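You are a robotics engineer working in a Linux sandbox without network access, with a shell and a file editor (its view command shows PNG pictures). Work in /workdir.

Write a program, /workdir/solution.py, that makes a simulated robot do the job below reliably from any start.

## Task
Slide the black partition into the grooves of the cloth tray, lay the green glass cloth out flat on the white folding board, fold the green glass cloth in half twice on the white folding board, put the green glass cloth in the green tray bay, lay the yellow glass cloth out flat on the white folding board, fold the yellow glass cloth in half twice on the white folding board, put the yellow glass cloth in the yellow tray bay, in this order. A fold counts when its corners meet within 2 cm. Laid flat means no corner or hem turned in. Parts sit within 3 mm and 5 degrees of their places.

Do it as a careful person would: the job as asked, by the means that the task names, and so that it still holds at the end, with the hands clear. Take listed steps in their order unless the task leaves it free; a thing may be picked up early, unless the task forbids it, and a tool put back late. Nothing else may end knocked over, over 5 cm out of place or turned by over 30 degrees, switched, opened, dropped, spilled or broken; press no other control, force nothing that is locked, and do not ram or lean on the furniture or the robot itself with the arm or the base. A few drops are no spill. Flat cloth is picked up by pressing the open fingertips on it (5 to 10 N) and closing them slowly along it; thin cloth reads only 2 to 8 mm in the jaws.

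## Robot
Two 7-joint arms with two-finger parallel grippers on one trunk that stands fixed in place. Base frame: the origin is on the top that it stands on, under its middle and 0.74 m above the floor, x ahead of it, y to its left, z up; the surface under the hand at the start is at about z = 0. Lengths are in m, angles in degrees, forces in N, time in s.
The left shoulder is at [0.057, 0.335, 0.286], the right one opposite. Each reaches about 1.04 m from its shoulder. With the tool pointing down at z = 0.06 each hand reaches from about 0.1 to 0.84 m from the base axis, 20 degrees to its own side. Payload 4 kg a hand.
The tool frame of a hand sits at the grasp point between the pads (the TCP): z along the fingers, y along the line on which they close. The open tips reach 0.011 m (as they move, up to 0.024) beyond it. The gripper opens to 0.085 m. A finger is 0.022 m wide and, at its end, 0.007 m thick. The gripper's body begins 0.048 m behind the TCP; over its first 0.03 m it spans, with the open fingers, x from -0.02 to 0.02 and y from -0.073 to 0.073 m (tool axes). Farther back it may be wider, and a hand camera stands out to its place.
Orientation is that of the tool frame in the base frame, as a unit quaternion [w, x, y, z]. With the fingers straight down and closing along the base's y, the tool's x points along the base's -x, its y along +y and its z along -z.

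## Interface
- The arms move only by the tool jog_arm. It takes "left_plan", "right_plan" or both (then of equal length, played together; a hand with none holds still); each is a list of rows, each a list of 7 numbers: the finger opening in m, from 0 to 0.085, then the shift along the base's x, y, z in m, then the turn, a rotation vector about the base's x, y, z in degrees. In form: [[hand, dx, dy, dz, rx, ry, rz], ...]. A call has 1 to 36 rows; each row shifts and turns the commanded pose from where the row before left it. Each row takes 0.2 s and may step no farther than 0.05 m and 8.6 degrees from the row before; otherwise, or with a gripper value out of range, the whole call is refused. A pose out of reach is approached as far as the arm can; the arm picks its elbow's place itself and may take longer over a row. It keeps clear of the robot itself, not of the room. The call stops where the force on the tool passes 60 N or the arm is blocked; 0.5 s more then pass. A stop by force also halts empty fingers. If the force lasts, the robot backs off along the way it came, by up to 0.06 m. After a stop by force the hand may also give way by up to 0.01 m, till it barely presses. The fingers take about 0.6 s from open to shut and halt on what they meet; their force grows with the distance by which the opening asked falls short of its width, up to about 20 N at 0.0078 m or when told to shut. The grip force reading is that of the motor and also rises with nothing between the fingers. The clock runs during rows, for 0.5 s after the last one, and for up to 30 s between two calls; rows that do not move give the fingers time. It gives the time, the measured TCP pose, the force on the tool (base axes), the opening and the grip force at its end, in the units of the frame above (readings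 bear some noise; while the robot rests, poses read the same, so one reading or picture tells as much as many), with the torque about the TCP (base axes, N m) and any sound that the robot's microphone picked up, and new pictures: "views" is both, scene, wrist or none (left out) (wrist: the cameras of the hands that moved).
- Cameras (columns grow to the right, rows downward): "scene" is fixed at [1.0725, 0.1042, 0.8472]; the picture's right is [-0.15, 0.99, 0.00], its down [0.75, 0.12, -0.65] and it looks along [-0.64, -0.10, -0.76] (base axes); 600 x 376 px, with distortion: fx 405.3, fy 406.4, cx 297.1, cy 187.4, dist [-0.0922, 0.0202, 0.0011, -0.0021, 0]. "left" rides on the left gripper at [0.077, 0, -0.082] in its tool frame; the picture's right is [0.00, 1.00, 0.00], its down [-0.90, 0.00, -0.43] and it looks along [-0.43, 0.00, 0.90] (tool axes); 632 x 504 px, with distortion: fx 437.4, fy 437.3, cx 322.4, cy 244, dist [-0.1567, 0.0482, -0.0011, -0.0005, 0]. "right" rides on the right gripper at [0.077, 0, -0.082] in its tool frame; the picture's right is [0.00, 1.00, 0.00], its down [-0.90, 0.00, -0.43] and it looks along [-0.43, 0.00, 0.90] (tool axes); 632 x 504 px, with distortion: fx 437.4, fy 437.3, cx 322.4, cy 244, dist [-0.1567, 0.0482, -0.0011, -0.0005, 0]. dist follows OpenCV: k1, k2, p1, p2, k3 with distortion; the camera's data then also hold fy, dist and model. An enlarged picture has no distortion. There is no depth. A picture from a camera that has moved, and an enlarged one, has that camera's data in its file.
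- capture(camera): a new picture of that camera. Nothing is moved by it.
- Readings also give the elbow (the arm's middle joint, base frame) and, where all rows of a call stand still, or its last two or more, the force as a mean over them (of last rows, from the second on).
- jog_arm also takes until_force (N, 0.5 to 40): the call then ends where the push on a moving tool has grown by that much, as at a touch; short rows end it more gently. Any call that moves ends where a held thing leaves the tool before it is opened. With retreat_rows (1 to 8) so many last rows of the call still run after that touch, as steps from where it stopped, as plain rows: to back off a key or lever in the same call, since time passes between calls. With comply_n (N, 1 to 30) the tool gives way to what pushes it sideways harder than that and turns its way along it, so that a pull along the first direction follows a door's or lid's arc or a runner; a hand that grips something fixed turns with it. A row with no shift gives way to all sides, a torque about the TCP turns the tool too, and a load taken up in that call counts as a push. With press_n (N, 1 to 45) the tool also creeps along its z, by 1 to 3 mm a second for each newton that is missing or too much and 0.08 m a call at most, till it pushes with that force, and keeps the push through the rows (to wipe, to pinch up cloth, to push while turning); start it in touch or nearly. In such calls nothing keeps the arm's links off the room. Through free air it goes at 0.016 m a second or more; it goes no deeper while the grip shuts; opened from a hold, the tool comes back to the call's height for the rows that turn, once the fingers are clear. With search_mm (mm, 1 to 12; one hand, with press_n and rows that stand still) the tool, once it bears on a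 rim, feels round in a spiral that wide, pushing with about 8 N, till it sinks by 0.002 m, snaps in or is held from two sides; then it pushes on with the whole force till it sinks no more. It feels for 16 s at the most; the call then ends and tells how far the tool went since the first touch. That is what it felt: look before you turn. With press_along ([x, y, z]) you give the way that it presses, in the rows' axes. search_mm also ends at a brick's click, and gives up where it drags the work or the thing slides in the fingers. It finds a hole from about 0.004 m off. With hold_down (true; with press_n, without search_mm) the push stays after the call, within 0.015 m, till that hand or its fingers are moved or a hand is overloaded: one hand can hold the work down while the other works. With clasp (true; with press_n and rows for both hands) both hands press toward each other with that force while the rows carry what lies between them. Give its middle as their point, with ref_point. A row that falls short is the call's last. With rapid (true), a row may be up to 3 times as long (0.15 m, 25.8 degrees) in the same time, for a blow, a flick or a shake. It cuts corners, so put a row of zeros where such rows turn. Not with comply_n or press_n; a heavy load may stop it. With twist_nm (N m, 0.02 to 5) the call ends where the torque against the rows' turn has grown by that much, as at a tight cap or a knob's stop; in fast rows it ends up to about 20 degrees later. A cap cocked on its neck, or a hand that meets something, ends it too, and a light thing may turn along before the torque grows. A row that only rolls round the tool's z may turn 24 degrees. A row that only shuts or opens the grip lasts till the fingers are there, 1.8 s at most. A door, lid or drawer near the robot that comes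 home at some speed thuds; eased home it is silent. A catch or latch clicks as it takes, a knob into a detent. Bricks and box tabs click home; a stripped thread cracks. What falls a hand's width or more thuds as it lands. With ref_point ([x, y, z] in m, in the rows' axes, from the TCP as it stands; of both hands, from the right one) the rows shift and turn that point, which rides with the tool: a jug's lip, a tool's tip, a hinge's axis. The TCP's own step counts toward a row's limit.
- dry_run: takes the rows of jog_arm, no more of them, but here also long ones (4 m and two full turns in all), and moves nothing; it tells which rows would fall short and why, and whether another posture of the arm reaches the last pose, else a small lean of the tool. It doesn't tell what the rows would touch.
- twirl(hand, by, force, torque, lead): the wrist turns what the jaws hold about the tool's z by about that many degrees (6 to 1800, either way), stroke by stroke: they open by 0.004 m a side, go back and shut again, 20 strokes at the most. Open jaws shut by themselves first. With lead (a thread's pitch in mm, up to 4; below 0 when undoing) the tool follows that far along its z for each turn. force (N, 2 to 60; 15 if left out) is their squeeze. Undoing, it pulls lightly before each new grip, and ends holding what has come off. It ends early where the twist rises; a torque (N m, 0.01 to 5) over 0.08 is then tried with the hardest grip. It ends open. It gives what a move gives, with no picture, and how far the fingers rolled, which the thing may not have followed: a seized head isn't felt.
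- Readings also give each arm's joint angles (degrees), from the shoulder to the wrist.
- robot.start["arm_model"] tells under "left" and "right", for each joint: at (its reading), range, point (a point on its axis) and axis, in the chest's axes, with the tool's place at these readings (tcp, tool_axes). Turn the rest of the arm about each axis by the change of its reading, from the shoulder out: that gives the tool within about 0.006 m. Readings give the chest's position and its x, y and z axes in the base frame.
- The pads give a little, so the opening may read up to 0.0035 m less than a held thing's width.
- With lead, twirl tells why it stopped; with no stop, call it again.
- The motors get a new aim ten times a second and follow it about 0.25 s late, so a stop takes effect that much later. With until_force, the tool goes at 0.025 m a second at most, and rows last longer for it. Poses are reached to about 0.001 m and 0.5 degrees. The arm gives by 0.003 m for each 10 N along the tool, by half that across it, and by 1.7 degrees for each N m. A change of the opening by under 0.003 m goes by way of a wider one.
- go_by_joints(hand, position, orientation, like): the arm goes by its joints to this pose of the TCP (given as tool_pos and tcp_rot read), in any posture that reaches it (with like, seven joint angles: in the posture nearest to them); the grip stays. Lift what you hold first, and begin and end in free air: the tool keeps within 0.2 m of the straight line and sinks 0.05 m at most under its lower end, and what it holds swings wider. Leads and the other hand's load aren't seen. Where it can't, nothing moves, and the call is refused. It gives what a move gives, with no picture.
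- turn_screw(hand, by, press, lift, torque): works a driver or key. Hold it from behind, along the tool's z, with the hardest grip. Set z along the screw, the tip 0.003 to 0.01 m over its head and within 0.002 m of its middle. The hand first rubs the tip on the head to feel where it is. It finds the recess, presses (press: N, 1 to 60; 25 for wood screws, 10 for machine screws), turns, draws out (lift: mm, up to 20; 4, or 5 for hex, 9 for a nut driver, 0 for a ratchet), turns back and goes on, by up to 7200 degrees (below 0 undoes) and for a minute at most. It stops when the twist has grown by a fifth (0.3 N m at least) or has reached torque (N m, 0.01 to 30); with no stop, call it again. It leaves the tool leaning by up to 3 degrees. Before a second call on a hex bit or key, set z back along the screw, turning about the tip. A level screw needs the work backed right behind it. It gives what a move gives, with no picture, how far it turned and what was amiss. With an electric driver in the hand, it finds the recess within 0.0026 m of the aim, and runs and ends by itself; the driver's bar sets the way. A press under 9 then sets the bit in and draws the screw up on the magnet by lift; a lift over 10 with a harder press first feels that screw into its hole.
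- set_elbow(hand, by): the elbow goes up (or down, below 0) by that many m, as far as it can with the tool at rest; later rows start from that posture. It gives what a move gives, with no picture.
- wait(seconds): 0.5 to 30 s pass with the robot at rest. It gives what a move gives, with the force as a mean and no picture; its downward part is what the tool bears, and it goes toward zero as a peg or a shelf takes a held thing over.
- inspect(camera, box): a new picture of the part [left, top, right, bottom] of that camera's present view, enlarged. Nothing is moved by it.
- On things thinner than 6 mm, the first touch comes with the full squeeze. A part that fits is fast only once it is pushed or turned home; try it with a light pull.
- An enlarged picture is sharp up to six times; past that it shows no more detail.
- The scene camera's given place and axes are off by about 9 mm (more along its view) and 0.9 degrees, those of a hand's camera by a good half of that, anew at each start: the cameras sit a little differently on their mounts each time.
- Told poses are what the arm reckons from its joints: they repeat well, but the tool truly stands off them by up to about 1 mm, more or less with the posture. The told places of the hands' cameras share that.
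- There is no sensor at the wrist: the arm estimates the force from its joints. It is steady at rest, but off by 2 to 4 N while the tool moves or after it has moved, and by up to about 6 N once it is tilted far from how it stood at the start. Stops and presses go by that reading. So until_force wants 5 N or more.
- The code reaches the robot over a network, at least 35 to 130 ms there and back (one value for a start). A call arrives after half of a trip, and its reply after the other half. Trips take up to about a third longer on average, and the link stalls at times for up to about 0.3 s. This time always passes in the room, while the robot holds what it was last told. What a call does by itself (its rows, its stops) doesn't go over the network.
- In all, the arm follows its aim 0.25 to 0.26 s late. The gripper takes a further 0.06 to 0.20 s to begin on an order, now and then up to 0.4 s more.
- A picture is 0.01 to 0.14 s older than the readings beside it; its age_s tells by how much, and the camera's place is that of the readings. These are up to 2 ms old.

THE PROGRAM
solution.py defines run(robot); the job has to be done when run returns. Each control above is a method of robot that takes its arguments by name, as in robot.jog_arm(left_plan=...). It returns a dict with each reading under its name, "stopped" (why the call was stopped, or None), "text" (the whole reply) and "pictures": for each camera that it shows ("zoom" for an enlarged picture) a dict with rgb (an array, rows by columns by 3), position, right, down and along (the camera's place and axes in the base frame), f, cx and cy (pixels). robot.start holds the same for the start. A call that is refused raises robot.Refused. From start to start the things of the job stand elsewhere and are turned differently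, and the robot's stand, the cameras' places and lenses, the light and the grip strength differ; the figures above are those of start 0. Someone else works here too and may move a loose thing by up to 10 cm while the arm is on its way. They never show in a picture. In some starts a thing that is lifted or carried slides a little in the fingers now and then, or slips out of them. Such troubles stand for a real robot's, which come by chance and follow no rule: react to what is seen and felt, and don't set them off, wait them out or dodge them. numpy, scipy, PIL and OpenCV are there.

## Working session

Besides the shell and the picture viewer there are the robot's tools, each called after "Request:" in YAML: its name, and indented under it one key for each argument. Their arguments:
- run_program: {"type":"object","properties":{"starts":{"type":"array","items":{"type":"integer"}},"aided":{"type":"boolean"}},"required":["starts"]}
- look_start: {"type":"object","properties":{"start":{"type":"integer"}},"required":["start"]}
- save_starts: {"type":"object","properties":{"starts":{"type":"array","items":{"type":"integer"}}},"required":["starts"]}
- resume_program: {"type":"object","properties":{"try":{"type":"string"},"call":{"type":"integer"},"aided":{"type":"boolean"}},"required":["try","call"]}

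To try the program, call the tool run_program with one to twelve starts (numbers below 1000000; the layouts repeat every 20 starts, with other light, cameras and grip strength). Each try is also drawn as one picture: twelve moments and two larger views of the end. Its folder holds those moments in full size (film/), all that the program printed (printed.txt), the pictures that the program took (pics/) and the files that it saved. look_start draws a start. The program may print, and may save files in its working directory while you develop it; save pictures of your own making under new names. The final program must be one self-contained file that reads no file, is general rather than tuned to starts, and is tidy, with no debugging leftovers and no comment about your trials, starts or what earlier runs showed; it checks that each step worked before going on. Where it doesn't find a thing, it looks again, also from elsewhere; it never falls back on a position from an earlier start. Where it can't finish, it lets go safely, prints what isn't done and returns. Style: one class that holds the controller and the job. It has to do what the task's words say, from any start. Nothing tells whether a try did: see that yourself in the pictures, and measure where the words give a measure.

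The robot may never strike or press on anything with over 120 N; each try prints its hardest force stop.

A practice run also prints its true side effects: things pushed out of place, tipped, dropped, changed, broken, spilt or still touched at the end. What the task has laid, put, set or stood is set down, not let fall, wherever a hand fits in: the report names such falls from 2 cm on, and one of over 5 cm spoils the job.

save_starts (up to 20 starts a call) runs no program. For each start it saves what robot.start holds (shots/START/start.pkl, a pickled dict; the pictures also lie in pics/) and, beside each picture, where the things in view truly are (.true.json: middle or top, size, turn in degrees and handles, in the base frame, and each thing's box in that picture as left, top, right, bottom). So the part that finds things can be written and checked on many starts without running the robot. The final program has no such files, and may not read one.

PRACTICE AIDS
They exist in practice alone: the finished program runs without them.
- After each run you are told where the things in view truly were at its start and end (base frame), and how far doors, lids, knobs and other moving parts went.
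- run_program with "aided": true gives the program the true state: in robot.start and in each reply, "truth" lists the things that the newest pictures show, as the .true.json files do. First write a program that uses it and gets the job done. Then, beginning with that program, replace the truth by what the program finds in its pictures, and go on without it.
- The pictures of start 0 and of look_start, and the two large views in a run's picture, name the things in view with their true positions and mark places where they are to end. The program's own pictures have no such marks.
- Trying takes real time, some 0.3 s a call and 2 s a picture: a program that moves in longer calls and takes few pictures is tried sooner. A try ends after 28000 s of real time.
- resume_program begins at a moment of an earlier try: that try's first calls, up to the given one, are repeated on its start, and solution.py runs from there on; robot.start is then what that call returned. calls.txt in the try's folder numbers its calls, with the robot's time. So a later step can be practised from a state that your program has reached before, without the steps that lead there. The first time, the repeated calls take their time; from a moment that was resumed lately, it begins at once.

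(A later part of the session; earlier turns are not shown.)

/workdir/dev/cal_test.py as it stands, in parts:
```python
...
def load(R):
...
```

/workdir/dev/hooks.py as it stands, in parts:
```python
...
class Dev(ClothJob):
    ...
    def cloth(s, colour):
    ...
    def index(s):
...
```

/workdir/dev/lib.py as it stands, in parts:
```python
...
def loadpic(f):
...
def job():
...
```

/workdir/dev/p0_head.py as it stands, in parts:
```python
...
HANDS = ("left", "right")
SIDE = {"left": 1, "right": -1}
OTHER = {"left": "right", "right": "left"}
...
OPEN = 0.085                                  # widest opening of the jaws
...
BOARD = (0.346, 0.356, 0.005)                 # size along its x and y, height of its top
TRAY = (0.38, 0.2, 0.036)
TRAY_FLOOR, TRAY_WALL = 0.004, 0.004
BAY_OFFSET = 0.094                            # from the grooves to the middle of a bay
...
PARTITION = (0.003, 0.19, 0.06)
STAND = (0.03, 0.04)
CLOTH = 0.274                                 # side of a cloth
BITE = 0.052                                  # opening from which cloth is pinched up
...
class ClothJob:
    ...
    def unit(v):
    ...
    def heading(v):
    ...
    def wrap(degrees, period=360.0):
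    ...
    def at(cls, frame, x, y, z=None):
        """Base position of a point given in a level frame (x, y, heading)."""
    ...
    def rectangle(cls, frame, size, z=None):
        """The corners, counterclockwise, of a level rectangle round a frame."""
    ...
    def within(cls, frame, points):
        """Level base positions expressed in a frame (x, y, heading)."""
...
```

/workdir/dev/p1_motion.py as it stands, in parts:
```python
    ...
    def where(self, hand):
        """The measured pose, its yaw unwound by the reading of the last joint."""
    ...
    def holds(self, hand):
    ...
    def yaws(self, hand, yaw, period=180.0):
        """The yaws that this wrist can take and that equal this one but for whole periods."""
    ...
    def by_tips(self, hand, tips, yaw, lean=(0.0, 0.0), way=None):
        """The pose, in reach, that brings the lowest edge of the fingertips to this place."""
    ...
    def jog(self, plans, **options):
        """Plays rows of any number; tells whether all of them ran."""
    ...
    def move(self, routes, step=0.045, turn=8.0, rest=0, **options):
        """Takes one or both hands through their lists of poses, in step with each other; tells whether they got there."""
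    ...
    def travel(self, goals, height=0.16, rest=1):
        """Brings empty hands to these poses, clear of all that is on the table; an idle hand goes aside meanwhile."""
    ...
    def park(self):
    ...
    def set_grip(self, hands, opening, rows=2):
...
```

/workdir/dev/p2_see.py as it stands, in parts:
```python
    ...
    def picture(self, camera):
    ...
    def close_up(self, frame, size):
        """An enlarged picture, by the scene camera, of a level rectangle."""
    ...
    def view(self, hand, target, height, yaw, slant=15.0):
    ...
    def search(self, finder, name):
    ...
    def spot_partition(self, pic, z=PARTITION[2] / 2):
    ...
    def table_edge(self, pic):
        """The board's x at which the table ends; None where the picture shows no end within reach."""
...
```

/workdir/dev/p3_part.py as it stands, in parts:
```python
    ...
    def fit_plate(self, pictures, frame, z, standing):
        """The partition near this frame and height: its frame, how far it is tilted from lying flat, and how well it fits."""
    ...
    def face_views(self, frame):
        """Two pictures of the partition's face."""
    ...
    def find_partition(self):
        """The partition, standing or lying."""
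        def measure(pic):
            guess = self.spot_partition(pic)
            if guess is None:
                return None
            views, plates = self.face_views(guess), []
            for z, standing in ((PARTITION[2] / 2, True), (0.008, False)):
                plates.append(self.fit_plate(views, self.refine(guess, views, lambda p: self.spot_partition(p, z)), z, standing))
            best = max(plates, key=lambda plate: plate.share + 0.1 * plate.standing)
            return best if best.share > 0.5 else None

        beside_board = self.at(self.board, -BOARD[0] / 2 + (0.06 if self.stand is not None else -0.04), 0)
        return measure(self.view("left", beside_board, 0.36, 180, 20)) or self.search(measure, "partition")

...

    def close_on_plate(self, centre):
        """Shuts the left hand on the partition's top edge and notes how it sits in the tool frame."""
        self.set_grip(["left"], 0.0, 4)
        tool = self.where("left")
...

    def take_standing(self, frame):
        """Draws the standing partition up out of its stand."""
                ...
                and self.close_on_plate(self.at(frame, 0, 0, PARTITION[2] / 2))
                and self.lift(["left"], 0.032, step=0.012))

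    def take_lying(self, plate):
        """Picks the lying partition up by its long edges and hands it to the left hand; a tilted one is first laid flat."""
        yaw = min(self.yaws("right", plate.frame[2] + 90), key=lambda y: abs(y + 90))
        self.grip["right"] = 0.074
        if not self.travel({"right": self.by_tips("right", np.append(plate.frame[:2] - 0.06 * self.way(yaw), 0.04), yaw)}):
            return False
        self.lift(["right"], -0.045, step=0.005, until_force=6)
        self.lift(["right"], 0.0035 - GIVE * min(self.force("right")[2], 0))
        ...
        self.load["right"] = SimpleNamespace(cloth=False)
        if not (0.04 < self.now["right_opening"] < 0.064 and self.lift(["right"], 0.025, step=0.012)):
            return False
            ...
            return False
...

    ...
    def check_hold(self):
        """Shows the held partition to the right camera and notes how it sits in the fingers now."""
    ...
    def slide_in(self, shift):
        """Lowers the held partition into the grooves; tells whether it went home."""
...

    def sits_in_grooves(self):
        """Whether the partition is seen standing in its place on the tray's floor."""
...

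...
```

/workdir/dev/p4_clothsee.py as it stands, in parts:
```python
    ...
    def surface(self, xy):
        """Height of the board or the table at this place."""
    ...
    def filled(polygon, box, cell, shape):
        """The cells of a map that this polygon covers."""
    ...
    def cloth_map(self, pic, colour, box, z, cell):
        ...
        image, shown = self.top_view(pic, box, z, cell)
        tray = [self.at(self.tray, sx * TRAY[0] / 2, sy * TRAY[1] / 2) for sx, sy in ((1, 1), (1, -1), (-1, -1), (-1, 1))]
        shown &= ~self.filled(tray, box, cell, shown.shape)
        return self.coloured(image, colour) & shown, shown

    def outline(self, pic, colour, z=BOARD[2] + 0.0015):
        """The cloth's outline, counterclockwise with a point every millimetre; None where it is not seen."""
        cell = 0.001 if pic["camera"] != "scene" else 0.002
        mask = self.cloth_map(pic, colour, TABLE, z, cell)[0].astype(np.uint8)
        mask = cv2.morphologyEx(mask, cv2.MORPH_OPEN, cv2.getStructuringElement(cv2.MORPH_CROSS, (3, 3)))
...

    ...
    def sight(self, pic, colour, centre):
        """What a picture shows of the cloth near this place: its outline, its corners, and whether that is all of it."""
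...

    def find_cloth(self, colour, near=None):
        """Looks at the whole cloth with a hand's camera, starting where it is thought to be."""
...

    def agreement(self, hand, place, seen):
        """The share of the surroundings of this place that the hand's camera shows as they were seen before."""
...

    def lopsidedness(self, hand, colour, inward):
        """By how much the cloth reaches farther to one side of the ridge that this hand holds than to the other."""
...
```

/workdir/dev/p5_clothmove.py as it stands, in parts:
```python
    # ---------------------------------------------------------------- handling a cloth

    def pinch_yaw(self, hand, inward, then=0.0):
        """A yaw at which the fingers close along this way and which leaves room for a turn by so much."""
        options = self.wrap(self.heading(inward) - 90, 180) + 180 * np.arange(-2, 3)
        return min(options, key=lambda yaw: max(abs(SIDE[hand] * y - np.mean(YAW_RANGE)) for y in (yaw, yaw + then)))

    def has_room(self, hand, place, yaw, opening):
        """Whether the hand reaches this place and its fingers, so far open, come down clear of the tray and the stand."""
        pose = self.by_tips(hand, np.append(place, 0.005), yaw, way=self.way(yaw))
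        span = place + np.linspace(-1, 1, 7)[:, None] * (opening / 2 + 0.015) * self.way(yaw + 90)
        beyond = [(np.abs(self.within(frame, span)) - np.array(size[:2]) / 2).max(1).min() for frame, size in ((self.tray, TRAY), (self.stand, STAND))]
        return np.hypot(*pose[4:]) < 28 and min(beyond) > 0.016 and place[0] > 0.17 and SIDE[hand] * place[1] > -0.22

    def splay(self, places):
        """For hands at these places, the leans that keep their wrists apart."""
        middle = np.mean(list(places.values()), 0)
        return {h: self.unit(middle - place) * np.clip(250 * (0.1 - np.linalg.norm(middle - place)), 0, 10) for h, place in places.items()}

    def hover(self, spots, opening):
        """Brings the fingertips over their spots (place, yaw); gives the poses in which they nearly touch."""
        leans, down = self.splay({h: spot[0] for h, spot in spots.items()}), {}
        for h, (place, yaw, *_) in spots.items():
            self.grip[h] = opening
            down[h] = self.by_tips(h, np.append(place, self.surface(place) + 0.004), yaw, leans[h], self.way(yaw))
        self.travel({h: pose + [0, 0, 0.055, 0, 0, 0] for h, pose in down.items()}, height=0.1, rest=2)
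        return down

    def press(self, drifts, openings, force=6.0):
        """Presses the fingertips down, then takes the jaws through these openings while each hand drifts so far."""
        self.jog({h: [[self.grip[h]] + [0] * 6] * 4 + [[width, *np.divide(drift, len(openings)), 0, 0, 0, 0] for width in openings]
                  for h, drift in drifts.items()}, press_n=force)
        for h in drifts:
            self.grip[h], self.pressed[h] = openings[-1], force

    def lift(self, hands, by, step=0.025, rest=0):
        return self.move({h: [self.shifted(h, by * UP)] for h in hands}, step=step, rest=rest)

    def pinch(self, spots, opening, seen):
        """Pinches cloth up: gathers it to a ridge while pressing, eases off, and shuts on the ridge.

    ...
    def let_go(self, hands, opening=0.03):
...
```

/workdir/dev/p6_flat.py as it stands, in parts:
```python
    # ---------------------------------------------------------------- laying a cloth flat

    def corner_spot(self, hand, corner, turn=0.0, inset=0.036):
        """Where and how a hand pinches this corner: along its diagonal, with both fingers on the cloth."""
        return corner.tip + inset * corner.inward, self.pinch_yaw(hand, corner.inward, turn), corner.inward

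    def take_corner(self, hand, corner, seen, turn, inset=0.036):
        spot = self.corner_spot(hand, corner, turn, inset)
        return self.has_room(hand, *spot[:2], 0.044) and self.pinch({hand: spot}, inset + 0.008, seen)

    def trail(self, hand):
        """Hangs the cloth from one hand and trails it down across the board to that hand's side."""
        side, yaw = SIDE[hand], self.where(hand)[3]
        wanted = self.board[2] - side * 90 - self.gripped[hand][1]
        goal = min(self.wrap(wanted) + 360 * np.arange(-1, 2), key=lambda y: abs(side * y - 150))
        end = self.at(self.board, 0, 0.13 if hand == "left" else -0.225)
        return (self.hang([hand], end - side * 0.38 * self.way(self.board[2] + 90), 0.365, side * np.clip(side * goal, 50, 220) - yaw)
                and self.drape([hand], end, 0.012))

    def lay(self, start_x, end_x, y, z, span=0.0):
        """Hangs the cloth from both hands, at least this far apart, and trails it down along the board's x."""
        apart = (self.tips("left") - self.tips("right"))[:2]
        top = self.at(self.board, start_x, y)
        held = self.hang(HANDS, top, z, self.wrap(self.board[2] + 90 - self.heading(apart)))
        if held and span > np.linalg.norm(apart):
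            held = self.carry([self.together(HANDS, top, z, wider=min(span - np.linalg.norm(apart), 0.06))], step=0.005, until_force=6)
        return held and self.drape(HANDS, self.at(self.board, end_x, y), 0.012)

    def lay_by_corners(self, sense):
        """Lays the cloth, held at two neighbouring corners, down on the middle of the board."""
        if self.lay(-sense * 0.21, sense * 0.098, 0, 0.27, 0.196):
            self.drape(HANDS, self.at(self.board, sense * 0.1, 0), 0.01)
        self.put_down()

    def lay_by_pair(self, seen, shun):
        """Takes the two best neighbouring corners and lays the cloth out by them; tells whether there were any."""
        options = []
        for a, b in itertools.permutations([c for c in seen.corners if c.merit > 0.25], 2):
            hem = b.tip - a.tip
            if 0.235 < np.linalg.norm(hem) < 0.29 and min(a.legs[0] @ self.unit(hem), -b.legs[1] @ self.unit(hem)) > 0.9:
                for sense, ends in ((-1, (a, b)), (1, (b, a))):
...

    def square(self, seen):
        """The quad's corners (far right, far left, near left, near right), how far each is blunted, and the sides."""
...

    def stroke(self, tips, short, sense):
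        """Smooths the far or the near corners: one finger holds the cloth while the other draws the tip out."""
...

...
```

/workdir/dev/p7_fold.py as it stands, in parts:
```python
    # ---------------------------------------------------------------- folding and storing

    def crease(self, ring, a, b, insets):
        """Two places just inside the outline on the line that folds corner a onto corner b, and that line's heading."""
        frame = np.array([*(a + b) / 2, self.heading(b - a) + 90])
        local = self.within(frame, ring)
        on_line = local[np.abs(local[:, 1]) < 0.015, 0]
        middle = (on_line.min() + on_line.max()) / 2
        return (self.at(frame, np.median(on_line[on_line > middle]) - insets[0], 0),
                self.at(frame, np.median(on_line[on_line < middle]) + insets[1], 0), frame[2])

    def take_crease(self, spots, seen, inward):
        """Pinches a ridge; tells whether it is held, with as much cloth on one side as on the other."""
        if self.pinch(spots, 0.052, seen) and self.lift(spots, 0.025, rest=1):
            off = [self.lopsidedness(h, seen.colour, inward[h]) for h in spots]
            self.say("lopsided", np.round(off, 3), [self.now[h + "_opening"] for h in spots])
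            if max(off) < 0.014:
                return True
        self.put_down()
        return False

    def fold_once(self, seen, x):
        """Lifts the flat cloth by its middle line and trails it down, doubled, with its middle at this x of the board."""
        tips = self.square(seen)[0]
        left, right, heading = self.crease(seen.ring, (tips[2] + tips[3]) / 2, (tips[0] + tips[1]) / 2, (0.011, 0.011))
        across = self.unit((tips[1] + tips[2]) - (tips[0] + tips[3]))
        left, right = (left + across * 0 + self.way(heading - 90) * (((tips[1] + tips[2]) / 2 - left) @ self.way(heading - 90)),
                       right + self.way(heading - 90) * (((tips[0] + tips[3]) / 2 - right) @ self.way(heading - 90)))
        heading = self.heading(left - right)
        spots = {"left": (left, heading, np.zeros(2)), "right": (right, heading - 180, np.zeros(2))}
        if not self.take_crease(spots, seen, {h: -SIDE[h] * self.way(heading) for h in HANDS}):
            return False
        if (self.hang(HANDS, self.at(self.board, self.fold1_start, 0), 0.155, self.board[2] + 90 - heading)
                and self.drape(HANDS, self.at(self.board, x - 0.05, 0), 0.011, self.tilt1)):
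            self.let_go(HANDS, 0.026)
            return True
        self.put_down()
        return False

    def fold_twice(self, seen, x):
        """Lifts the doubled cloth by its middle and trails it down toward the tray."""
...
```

```bash
cd /workdir/dev; python3 - <<'E'
def sub(f, a, b, n=1):
    s = open(f).read(); assert s.count(a) >= 1, (f, a); open(f, 'w').write(s.replace(a, b) if n == 0 else s.replace(a, b, n))
f = 'p3_part.py'
sub(f, '''        beside_board = self.at(self.board, -BOARD[0] / 2 + (0.06 if self.stand is not None else -0.04), 0)
''', '''        beside_board = self.at(self.board, -BOARD[0] / 2 - 0.04, 0)
''')
sub(f, 'and self.lift(["left"], 0.032, step=0.012))', 'and self.lift(["left"], 0.032 + self.walls_round(frame), step=0.012))')
sub(f, 'self.lift(["right"], 0.025, step=0.012)', 'self.lift(["right"], 0.025 + self.walls_round(plate.frame), step=0.012)')
sub(f, 'np.append(plate.frame[:2] - 0.06 * self.way(yaw), 0.04), yaw)}):', 'np.append(place, 0.04 + self.walls_round(plate.frame)), yaw)}):')
sub(f, '''        self.grip["right"] = 0.074
''', '''        place, self.grip["right"] = plate.frame[:2] - 0.06 * self.way(yaw), 0.074
''')
sub(f, 'self.lift(["right"], -0.045, step=0.005, until_force=6)', 'self.lift(["right"], -self.tips("right")[2] - 0.005, step=0.005, until_force=6)')
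sub(f, '''    def close_on_plate(''', '''    def walls_round(self, frame):
        """The height of the tray's walls if this place lies within them."""
        return TRAY[2] if np.all(np.abs(self.within(self.tray, frame)) < np.array(TRAY[:2]) / 2) else 0.0

    def close_on_plate(''')
s = open(f).read(); i = s.index('    def sits_in_grooves(')
open(f, 'w').write(s[:i] + '''    def in_grooves(self, plate):
        return (plate.standing and plate.share > 0.3 and np.linalg.norm(plate.frame[:2] - self.tray[:2]) < 0.004
                and abs(self.wrap(plate.frame[2] - self.tray[2], 180)) < 3)

    def fit_partition(self):
        """One go at bringing the partition from wherever it is into the grooves; tells whether it is seen sitting there."""
        plate = self.find_partition()
        if self.in_grooves(plate):
            return True
        if self.stand is None:
            self.stand = plate.frame
        if not (self.take_standing(plate.frame) if plate.standing else self.take_lying(plate)):
            return False
        for shift in (0.0, 0.0015, -0.0015, 0.0):
            if not self.check_hold():
                break
            if self.slide_in(shift):
                self.let_go(["left"], 0.03)
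                return self.in_grooves(self.fit_plate(self.face_views(self.tray), self.tray, TRAY_FLOOR + PARTITION[2] / 2, True))
        return False

    def set_plate_down(self, hand):
        """Lowers the partition, if this hand still has it, onto the board and lets go."""
        if self.holds(hand):
            here = self.where(hand)
            self.move({hand: [self.pose(self.at(self.board, 0, 0.03, max(here[2], 0.06)), here[3])]}, step=0.03)
            self.lift([hand], -self.where(hand)[2], step=0.005, until_force=6)
            self.lift([hand], 0.001)
        self.let_go([hand], min(self.now[hand + "_opening"] + 0.025, OPEN))

''')

f = 'p4_clothsee.py'
sub(f, '''        tray = [self.at(self.tray, sx * TRAY[0] / 2, sy * TRAY[1] / 2) for sx, sy in ((1, 1), (1, -1), (-1, -1), (-1, 1))]
        shown &= ~self.filled(tray, box, cell, shown.shape)
''', '''        shown &= ~self.filled(self.rectangle(self.tray, TRAY), box, cell, shown.shape)
''')
sub(f, '''        cell = 0.001 if pic["camera"] != "scene" else 0.002
''', '''        cell = 0.001
''')
s = open(f).read(); i, j = s.index('    def find_cloth('), s.index('    def agreement(')
open(f, 'w').write(s[:i] + '''    def find_cloth(self, colour):
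        """Looks at the whole cloth with a hand's camera."""
        ring, seen = self.outline(self.picture("scene"), colour), None
        for _ in range(4):
            if ring is None:
                ring = self.search(lambda pic: self.outline(pic, colour), colour + " cloth")
            near = (ring.min(0) + ring.max(0)) / 2
            if seen is None and np.abs(self.within(self.board, near)).max() < 0.1:
                near = self.board[:2]
            on_board = self.within(self.board, near)[1] > -BOARD[1] / 2
            hand, height, slant = ("left", 0.5, 21) if on_board else ("right", 0.38, 17)
            seen = self.sight(self.view(hand, near, height, SIDE[hand] * 5, slant), colour, near)
            if seen and seen.whole:
                break
            ring = seen.ring if seen else None
        if seen is None:
            raise RuntimeError("the %s cloth was not found" % colour)
        return seen

    def overlook(self, colour):
        """Looks at the cloth on the board with the scene camera, while a hand may be holding it."""
        self.park()
        return self.sight(self.close_up(self.board, (0.42, 0.46)), colour, self.board[:2])

''' + s[j:])

open('p5_clothmove.py', 'w').write('''    # ---------------------------------------------------------------- handling a cloth

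    def spot(self, hand, place, way, stay=True, then=0.0):
        """A place at which a hand closes along this way, with a yaw that leaves room for a turn by so much.

        With stay, the finger to which the way points stays where it lands and the other comes to it."""
        options = self.wrap(self.heading(way) - 90, 180) + 180 * np.arange(-2, 3)
        yaw = min(options, key=lambda option: max(abs(SIDE[hand] * y - 145) for y in (option, option + then)))
        return SimpleNamespace(place=place, yaw=yaw, stay=self.unit(way) * stay)

    def has_room(self, hand, spot, opening=BITE):
        """Whether the hand reaches this spot and its fingers, so far open, come down clear of the tray and the stand."""
        pose = self.by_tips(hand, np.append(spot.place, 0.005), spot.yaw, way=self.way(spot.yaw))
        span = spot.place + np.linspace(-1, 1, 7)[:, None] * (opening / 2 + 0.015) * self.way(spot.yaw + 90)
        gaps = [(np.abs(self.within(frame, span)) - np.array(size[:2]) / 2).max(1).min()
                for frame, size in ((self.tray, TRAY), (self.stand, STAND))]
        return np.hypot(*pose[4:]) < 28 and min(gaps) > 0.016 and spot.place[0] > 0.17 and SIDE[hand] * spot.place[1] > -0.22

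    def splay(self, places):
        """For hands at these places, the leans that keep their wrists and cameras apart."""
        middle = np.mean(list(places.values()), 0)
        return {h: self.unit(middle - place) * np.clip(320 * (0.1 - np.linalg.norm(middle - place)), 0, 16) for h, place in places.items()}

    def touching(self, spots):
        """The poses in which the fingertips nearly touch at these spots."""
        leans = self.splay({h: spot.place for h, spot in spots.items()})
        return {h: self.by_tips(h, np.append(spot.place, self.surface(spot.place) + 0.004), spot.yaw, leans[h], self.way(spot.yaw))
                for h, spot in spots.items()}

    def land(self, spots, opening, seen):
        """Brings the fingertips down to their spots, unless the cloth turns out not to lie as it was seen."""
        self.grip.update({h: opening for h in spots})
        down = self.touching(spots)
        return (self.travel({h: pose + [0, 0, 0.055, 0, 0, 0] for h, pose in down.items()}, height=0.1, rest=2)
                and all(self.agreement(h, spot.place, seen) > 0.5 for h, spot in spots.items())
                and (self.move({h: [pose] for h, pose in down.items()}, step=0.025) or not self.now["stopped"]))

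    def press(self, drifts, openings, force=6.0, turn=0.0):
        """Presses the fingertips down, then takes the jaws through these openings while each hand drifts and turns so far."""
        rows = len(openings)
        self.jog({h: [[self.grip[h]] + [0] * 6] * 4 + [[width, *np.divide(drift, rows), 0, 0, 0, turn / rows] for width in openings]
                  for h, drift in drifts.items()}, press_n=force)
        for h in drifts:
            self.grip[h], self.pressed[h] = openings[-1], force

    def pinch(self, spots, seen, opening=BITE):
        """Pinches cloth up: gathers it to a ridge while pressing, eases off, and shuts on the ridge."""
        if not (all(self.has_room(h, spot, opening) for h, spot in spots.items()) and self.land(spots, opening, seen)):
            return False
        gathered = 0.016
        self.press({h: spot.stay * (opening - gathered) / 2 for h, spot in spots.items()}, [(opening + gathered) / 2, gathered])
        self.lift(spots, 0.0016)
        self.set_grip(spots, 0.0, 1)
        for h, spot in spots.items():
            self.load[h] = SimpleNamespace(cloth=True, opening=opening, stay=spot.stay @ self.way(spot.yaw + 90))
        self.lift(spots, 0.02, step=0.01)
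        return all(self.holds(h) for h in spots)

    def inward(self, hand):
        """The way from a pinching hand to the finger that stayed; nothing if both moved."""
        return self.load[hand].stay * self.way(self.where(hand)[3] + 90)

    def put_down(self, hands=HANDS):
        """Sets pinched cloth down and opens the fingers while they press, which draws the ridge flat again.

        The fingers come down slanting inward, so that the loose tip is wiped outward and not under."""
        hands = [h for h in hands if self.load[h]]
        if not hands:
            return
        if max(self.tips(h)[2] for h in hands) > 0.06:
            if not any(self.holds(h) for h in hands):
                return self.let_go(hands, 0.03)
            self.carry([self.together(hands, self.at(self.board, -0.05, 0), 0.035)], step=0.025)
        inward = {h: self.inward(h) for h in hands}
        spots = {h: SimpleNamespace(place=self.tips(h)[:2] + self.sweep * inward[h], yaw=self.where(h)[3]) for h in hands}
        self.move({h: [pose] for h, pose in self.touching(spots).items()}, step=0.012)
        opening = max(self.load[h].opening for h in hands) + 0.004
        self.press({h: -inward[h] * (opening / 2 + self.sweep + self.overdraw) for h in hands}, np.linspace(0, opening, 5)[1:])
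        self.load.update({h: None for h in hands})
        self.lift(hands, 0.06)

    def together(self, hands, middle, z, turn=0.0, tilt=(0.0, 0.0), wider=0.0):
        """Poses that take the hands as one: the middle of their fingertips to this place, turned about it and tilted."""
        centre = np.mean([self.tips(h)[:2] for h in hands], 0)
        arms = {h: self.tips(h)[:2] - centre for h in hands}
        places = {h: middle + self.way(self.heading(arm) + turn) * (np.linalg.norm(arm) + wider / 2) for h, arm in arms.items()}
        leans = self.splay(places)
        return {h: self.by_tips(h, np.append(places[h], z), self.where(h)[3] + turn, leans[h] + tilt) for h in hands}

    def carry(self, stations, **options):
        """Takes the hands through these stations; tells whether they still hold the cloth."""
        self.move({h: [station[h] for station in stations] for h in stations[0]}, **options)
        return all(self.holds(h) for h in stations[0])

    def hang(self, hands, place, z, turn=0.0):
        """Lifts the cloth off and brings it over this place."""
        start = np.mean([self.tips(h)[:2] for h in hands], 0)
        return self.carry([self.together(hands, start + (place - start) * gone, z * high, turn * gone)
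                           for gone, high in ((0.1, 0.5), (0.3, 0.9), (0.65, 1), (1, 1))], step=0.035, rest=1)

    def drape(self, hands, end, z, tilt=0.0):
        """Trails the hanging cloth down until the fingertips are at this place and height."""
        start = np.mean([self.tips(h) for h in hands], 0)
        back = self.unit(start[:2] - end)
        return self.carry([self.together(hands, start[:2] + (end - start[:2]) * gone, z + (start[2] - z) * high, 0, back * tilt * gone)
                           for gone, high in ((0.27, 0.8), (0.55, 0.54), (0.82, 0.23), (1, 0))], step=0.025)

    def draw_over_edge(self, hands, length, end, z, tilt=0.0):
        """Lets the end of the hanging cloth down past the table's far edge and draws the cloth back over it.

        The edge wipes the trailing corners straight. The fingertips end at this (x, y) of the board."""
        if self.edge is None:
            return self.drape(hands, self.at(self.board, *end), z, tilt)
        start = self.within(self.board, np.mean([self.tips(h) for h in hands], 0))
        beyond = self.edge + 0.025 + 0.12 * length
        path = [(beyond, length + 0.03), (beyond, 0.6 * length), (self.edge - 0.25 * length, 0.4 * length),
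                (self.edge - 0.7 * length, max(0.22 * length, z)), (end[0], z)]
        return self.carry([self.together(hands, self.at(self.board, x, np.interp(x, (end[0], beyond), (end[1], start[1]))), height,
                                         tilt=tilt * self.way(self.board[2])) for x, height in path], step=0.028)

''')

s = open('old033/p6_flat.py').read()
square = s[s.index('    def square('):s.index('    def stroke(')]
open('p6_flat.py', 'w').write('''    # ---------------------------------------------------------------- laying a cloth flat

    def corner_spot(self, hand, corner, then=0.0):
        """A pinch along a corner's diagonal, with both fingers on the cloth."""
        return self.spot(hand, corner.tip + 0.044 * corner.inward, corner.inward, then=then)

    def hem_spot(self, hand, seen, corner, leg, along, inset=0.012, **options):
        """A pinch along one of a corner's hems, so far from its tip."""
        ends = seen.ring[(corner.index + (1, -1)[leg] * (int(1000 * along) + np.array([-20, 20]))) % len(seen.ring)]
        way = self.unit(ends[1] - ends[0])
        return self.spot(hand, ends.mean(0) + inset * self.way(self.heading(way) + (90, -90)[leg]), way, **options)

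    @staticmethod
    def lies_free(corner):
        """Whether a corner is a square one with long, straight hems, as a single layer has them."""
        return corner.merit > 0.4 and corner.lengths.min() > 0.08

    def grasp_spot(self, hand, seen, corner):
        """A corner that lies free is taken along its diagonal, any other by its longer hem."""
        then = self.wrap(self.board[2] - self.heading(corner.inward))
        if self.lies_free(corner) or corner.lengths.max() < 0.045:
            return self.corner_spot(hand, corner, then)
        return self.hem_spot(hand, seen, corner, int(corner.lengths.argmax()), 0.043, then=then)

    def trail(self, hand):
        """Hangs the cloth from one hand and draws it out across the board, toward the robot."""
        side, yaw = SIDE[hand], self.where(hand)[3]
        goals = yaw + self.wrap(self.board[2] - self.heading(self.inward(hand))) + 360 * np.arange(-1, 2)
        goal = side * np.clip(min(side * goals, key=lambda y: abs(y - 180)), 60, 270)
        return (self.hang([hand], self.at(self.board, 0.12, side * 0.02), 0.36, goal - yaw)
                and self.draw_over_edge([hand], 0.33, (-0.145, side * 0.09), 0.032))

    def hang_across(self, x, y, z, span=0.0):
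        """Hangs the cloth from both hands, side by side and at least this far apart, over this place of the board."""
        apart, top = (self.tips("left") - self.tips("right"))[:2], self.at(self.board, x, y)
        held = self.hang(HANDS, top, z, self.wrap(self.board[2] + 90 - self.heading(apart)))
        if held and span > np.linalg.norm(apart) + 0.002:
            held = self.carry([self.together(HANDS, top, z, wider=min(span - np.linalg.norm(apart), 0.06))], step=0.005, until_force=6)
        return held

    def lay_by_corners(self, sense):
        """Lays the cloth, held at two neighbouring corners, on the middle of the board; sense is the way it is drawn along x."""
        if sense < 0 and self.hang_across(0.1, 0, 0.26, 0.18):
            self.draw_over_edge(HANDS, 0.23, (-0.078, 0), 0.032)
        if sense > 0 and self.hang_across(-0.2, 0, 0.26, 0.18):
            self.drape(HANDS, self.at(self.board, 0.09, 0), 0.032)
        self.put_down()

    def lay_by_pair(self, seen, corners, skip):
        """Takes the two best neighbouring corners and lays the cloth out by them; tells whether there were any."""
        options = []
        for a, b in itertools.permutations(corners, 2):
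            hem = b.tip - a.tip
            if 0.215 < np.linalg.norm(hem) < 0.3 and min(a.legs[0] @ self.unit(hem), -b.legs[1] @ self.unit(hem)) > 0.88:
                for sense, ends in ((-1, (a, b)), (1, (b, a))):
                    turn = self.wrap(self.board[2] + sense * 90 - self.heading(hem))
                    spots = {h: self.corner_spot(h, c, turn) for h, c in zip(HANDS, ends)}
                    if abs(turn) < 110 and all(self.has_room(h, spot) for h, spot in spots.items()):
                        worth = min(a.merit, 0.5) * min(b.merit, 0.5) - abs(turn) / 1200 - 0.12 * (sense > 0)
                        options.append((worth, sense, spots))
        if not options:
            return False
        options.sort(key=lambda option: -option[0])
        _, sense, spots = options[skip % min(len(options), 2)]
        if self.pinch(spots, seen):
            self.lay_by_corners(sense)
        self.put_down()
        return True

    def open_out(self, holder, seen, tail):
        """With one corner held and the opposite one trailing, gets hold of a neighbouring corner and lays the cloth out."""
        free, side = OTHER[holder], SIDE[holder]
        leg = int(np.argmax(side * tail.legs @ self.way(self.board[2] + 90)))
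        spot = self.hem_spot(free, seen, tail, leg, np.clip(tail.lengths[leg] - 0.04, 0.06, 0.1), stay=False, then=-side * 90)
        if not (self.pinch({free: spot}, seen) and self.hang_across(-0.15, side * 0.015, 0.26)
                and self.drape(HANDS, self.at(self.board, 0.125, side * 0.015), 0.032)):
            return
        self.put_down([free])
        held, seen = self.tips(holder)[:2], self.overlook(seen.colour)
        for corner in seen.corners if seen else []:
            away = self.within((*held, self.board[2]), corner.tip)
            if corner.merit > 0.2 and away[0] < -0.12 and 0.185 < np.linalg.norm(away) < 0.265:
                if self.pinch({free: self.corner_spot(free, corner, side * 60)}, seen):
                    self.lay_by_corners(-1)
                return

    def unfurl(self, seen, skip):
        """Trails the cloth by one corner after another until it hangs from a single one, then opens it out."""
        hand = "left" if self.within(self.board, seen.centre)[1] > 0 else "right"
        options = [(self.grasp_spot(hand, seen, c), self.lies_free(c)) for c in seen.corners]
        for point in sorted(seen.ring[::40], key=lambda p: np.linalg.norm(p - self.board[:2])):
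            inward = self.unit(seen.centre - point)
            options.append((self.spot(hand, point + 0.044 * inward, inward), False))
        options = [option for option in options if self.has_room(hand, option[0])]
        if not options:
            raise RuntimeError("the %s cloth lies out of reach" % seen.colour)
        spot, by_corner = options[skip % len(options)]
        for _ in range(4):
            if not (self.pinch({hand: spot}, seen) and self.trail(hand)):
                break
            held, seen = self.tips(hand)[:2], self.overlook(seen.colour)
            if not (seen and seen.corners):
                break
            tail = max(seen.corners, key=lambda c: (c.merit + 0.05) * np.exp(np.linalg.norm(c.tip - held) / 0.03))
            if self.opens(by_corner, tail, held):
                self.open_out(hand, seen, tail)
                break
            self.put_down()
            hand = OTHER[hand]
            spot, by_corner = self.grasp_spot(hand, seen, tail), self.lies_free(tail)
        self.put_down()

    def opens(self, by_corner, tail, held):
        return by_corner and self.lies_free(tail) and np.linalg.norm(tail.tip - held) > 0.275

''' + square + '''    def four_corners(self, seen):
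        """The corners of a cloth that lies nearly open, in the order of square(); one that is turned in has little merit."""
        tips, short, _ = self.square(seen)
        corners = []
        for k, tip in enumerate(tips):
            legs = np.array([self.unit(tips[(k + 1) % 4] - tip), self.unit(tips[k - 1] - tip)])
            blunt = SimpleNamespace(tip=tip, legs=legs, inward=self.unit(legs.sum(0)), merit=0.05)
            sharp = [c for c in seen.corners if np.linalg.norm(c.tip - tip) < 0.014 and c.merit > 0.2 and short[k] < 0.009]
            corners.append(sharp[0] if sharp else blunt)
        return corners

    def drag(self, seen, sense):
        """Pulls the cloth a little way by its far or its near corners, which draws out wrinkles and sets it straight."""
        tips = self.square(seen)[0]
        x = sense * (0.112 + max(sense * self.within(self.board, tips.mean(0))[0] + 0.018, 0.0))
        spots = {h: SimpleNamespace(place=tips[k] + 0.035 * self.unit(tips.mean(0) - tips[k]), yaw=SIDE[h] * 90)
                 for h, k in zip(HANDS, (1, 0) if sense > 0 else (2, 3))}
        if all(self.has_room(h, spot, 0.0) for h, spot in spots.items()) and self.land(spots, 0.0, seen):
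            self.press({h: self.at(self.board, x, SIDE[h] * 0.1135) - spot.place for h, spot in spots.items()}, [0.0] * 8, 5)
            self.lift(HANDS, 0.04)

    def lay_flat(self, colour):
        """Works on the cloth until it lies flat on the board; gives what was seen of it last."""
        drags = unfurled = stuck = 0
        before = None
        for _ in range(16):
            seen = self.find_cloth(colour)
            tips, short, sides = self.square(seen)
            local = self.within(self.board, tips)
            unchanged = before is not None and abs(seen.cover - before.cover) < 0.04 and np.linalg.norm(seen.centre - before.centre) < 0.03
            stuck, before = stuck + 1 if unchanged and not drags else 0, seen
            corners = [c for c in seen.corners if c.merit > 0.25]
            if seen.cover > 0.82 and sides.min() > 0.2:
                corners = self.four_corners(seen)
                clean = min(c.merit for c in corners) > 0.2 and np.abs(local).max() < 0.17
                slack = max(CLOTH - sides.min(), (1 - seen.cover) * CLOTH)
                if clean and slack < (0.01 if drags < 2 else 0.015):
                    return seen
                if drags < 2 and short.max() < 0.011 and sides.min() > 0.235 and (slack > 0.01 or not drags):
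                    far_slack = sides[2] - sides[0]
                    self.drag(seen, np.sign(far_slack) if abs(far_slack) > 0.006 and not drags else -1 if local[:, 0].mean() > 0 else 1)
                    drags += 1
                    continue
            drags = 0
            if not (seen.cover > 0.56 and self.lay_by_pair(seen, corners, stuck // 2)):
                self.unfurl(seen, unfurled // 2)
                unfurled += 1
        raise RuntimeError("the %s cloth could not be laid flat" % colour)

''')

s = open('old033/p7_fold.py').read()
open('p7_fold.py', 'w').write('''    # ---------------------------------------------------------------- folding and storing

    def crease_end(self, seen, a, b, out, inset):
        """The place just inside the outline, in the middle between corners a and b; out is the way out of the cloth."""
        frame = np.array([*(a + b) / 2, self.heading(out)])
        local = self.within(frame, seen.ring)
        return self.at(frame, np.median(local[(np.abs(local[:, 1]) < 0.015) & (local[:, 0] > -0.05), 0]) - inset, 0)

    def fold(self, seen, ends, yaws, inset):
        """Lifts the cloth by both ends of a middle line, so that its halves hang together, and lays it down doubled.

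        ends names for each hand the two corners between which it pinches."""
        tips = self.square(seen)[0]
        line = self.unit(tips[ends["left"]].mean(0) - tips[ends["right"]].mean(0))
        spots = {h: SimpleNamespace(place=self.crease_end(seen, *tips[ends[h]], SIDE[h] * line, inset),
                                    yaw=self.heading(line) + yaws[h], stay=np.zeros(2)) for h in HANDS}
        if (self.pinch(spots, seen) and self.lift(HANDS, 0.025, rest=1)
                and max(self.lopsidedness(h, seen.colour, -SIDE[h] * line) for h in HANDS) < 0.014
                and self.hang_across(0.1, 0, 0.165) and self.draw_over_edge(HANDS, CLOTH / 2, (-0.05, 0), 0.012, self.fold_tilt)):
            self.let_go(HANDS, 0.026)
            return True
        self.put_down()
        return False

    def fold_once(self, seen):
        return self.fold(seen, {"left": [1, 2], "right": [0, 3]}, {"left": 0, "right": -180}, 0.011)

    def fold_twice(self, seen):
        return self.fold(seen, {"left": [0, 1], "right": [2, 3]}, {"left": 180, "right": -180}, 0.02)

    def bay(self, colour):
        """The tray's x at the middle of this colour's bay."""
        return BAY_OFFSET if colour == "green" else -BAY_OFFSET

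    def turn_to_tray(self, seen):
        """Presses on the folded cloth and slides it in front of its bay, turning its spine from the robot to the tray."""
        tips = self.square(seen)[0]
        spine = self.heading(tips[2] + tips[3] - tips[0] - tips[1])
        turn = self.wrap(self.board[2] + 90 - spine)
        x = np.clip(self.within(self.board, self.at(self.tray, self.bay(seen.colour), 0))[0], -0.085, 0.085)
        spot = self.spot("left", tips.mean(0), self.way(spine + 45), then=turn)
        if not self.land({"left": spot}, 0.08, seen):
            return False
        self.press({"left": self.at(self.board, x, 0.03) - spot.place}, [0.08] * 14, 5, turn)
        self.lift(["left"], 0.05)
        return True

    def slide_into_bay(self, seen):
        """Takes the folded cloth at its spine, which faces the tray, and draws it over the wall into its bay."""
        tips = self.square(seen)[0]
        inward = self.unit(tips[0] + tips[3] - tips[1] - tips[2])
        turn = self.wrap(self.wrap(self.tray[2], 180) - 90 - self.heading(inward))
        spot = self.spot("left", (tips[1] + tips[2]) / 2 + 0.008 * inward, inward)
        if not (self.pinch({"left": spot}, seen, 0.06) and self.now["left_opening"] > self.spine_grip):
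            self.put_down()
            return False
        frame = np.array([*self.at(self.tray, self.bay(seen.colour), 0), self.wrap(self.tray[2], 180)])
        path = ((-0.17, 0.045, 5), (-0.135, 0.06, 15), (-0.05, 0.058, 25), (0.02, 0.035, 25), (0.052, 0.016, 15))
        held = self.carry([self.together(["left"], self.at(frame, 0, y), z, turn, -tilt * self.way(frame[2] + 90))
                           for y, z, tilt in path], step=0.02)
        self.let_go(["left"], 0.03)
        return held
''')
E
python3 - <<'E'
import sys; sys.path.insert(0, '/workdir/dev')
from lib import *
J = job()
for R in ('033_start0', '033_start3', '033_start5', '033_start10', '033_start11', '033_start6'):
    ps = [loadpic('/workdir/runs/%s/p%03d.pkl' % (R, n)) for n in range(1, 18)]
    J.board = ps[-1]['board']
    print(R, [(p['camera'][0], J.table_edge(p) and round(J.table_edge(p), 3)) for p in ps if p['camera'] != 'scene'][:10])
for n in (19, 20, 21, 22, 23, 24, 25):
    p = loadpic('/workdir/runs/033_start11/p%03d.pkl' % n); print(n, p['camera'], J.spot_partition(p, 0.008), [t['centre'] for t in p['truth'] if t['name'] == 'partition'])
E
```

```text
033_start0 [('r', np.float64(0.215)), ('r', np.float64(0.214)), ('r', np.float64(0.212)), ('r', None), ('r', None), ('l', np.float64(0.214)), ('l', np.float64(0.205)), ('l', np.float64(0.206)), ('l', None), ('l', None)]
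033_start3 [('r', np.float64(0.211)), ('r', np.float64(0.214)), ('r', np.float64(0.215)), ('r', None), ('r', None), ('l', np.float64(0.211)), ('l', np.float64(0.216)), ('l', np.float64(0.184)), ('l', None), ('l', None)]
033_start5 [('r', np.float64(0.215)), ('r', np.float64(0.21)), ('r', np.float64(0.213)), ('r', None), ('r', None), ('l', np.float64(0.214)), ('l', np.float64(0.209)), ('l', np.float64(0.209)), ('l', None), ('l', None)]
033_start10 [('r', np.float64(0.217)), ('r', np.float64(0.21)), ('r', np.float64(0.21)), ('r', None), ('r', None), ('l', np.float64(0.209)), ('l', np.float64(0.207)), ('l', np.float64(0.205)), ('l', None), ('l', None)]
033_start11 [('r', np.float64(0.201)), ('r', np.float64(0.183)), ('r', np.float64(0.182)), ('r', None), ('r', None), ('l', np.float64(0.211)), ('l', np.float64(0.211)), ('l', np.float64(0.211)), ('l', None), ('l', None)]
033_start6 [('r', np.float64(0.216)), ('r', np.float64(0.186)), ('r', np.float64(0.189)), ('r', None), ('r', None), ('l', np.float64(0.215)), ('l', np.float64(0.21)), ('l', np.float64(0.21)), ('l', None), ('l', None)]
19 left [0.306 0.188 0.   ] [[0.32, 0.18, 0.03]]
20 left None [[0.32, 0.18, 0.03]]
21 right None [[0.57, 0.186, 0.007]]
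22 scene [0.5805 0.201  1.3322] [[0.57, 0.186, 0.007]]
23 right [ 0.584  -0.2497 28.8108] [[0.57, 0.186, 0.007]]
24 right None [[0.57, 0.186, 0.007]]
25 left None [[0.57, 0.186, 0.007]]
```

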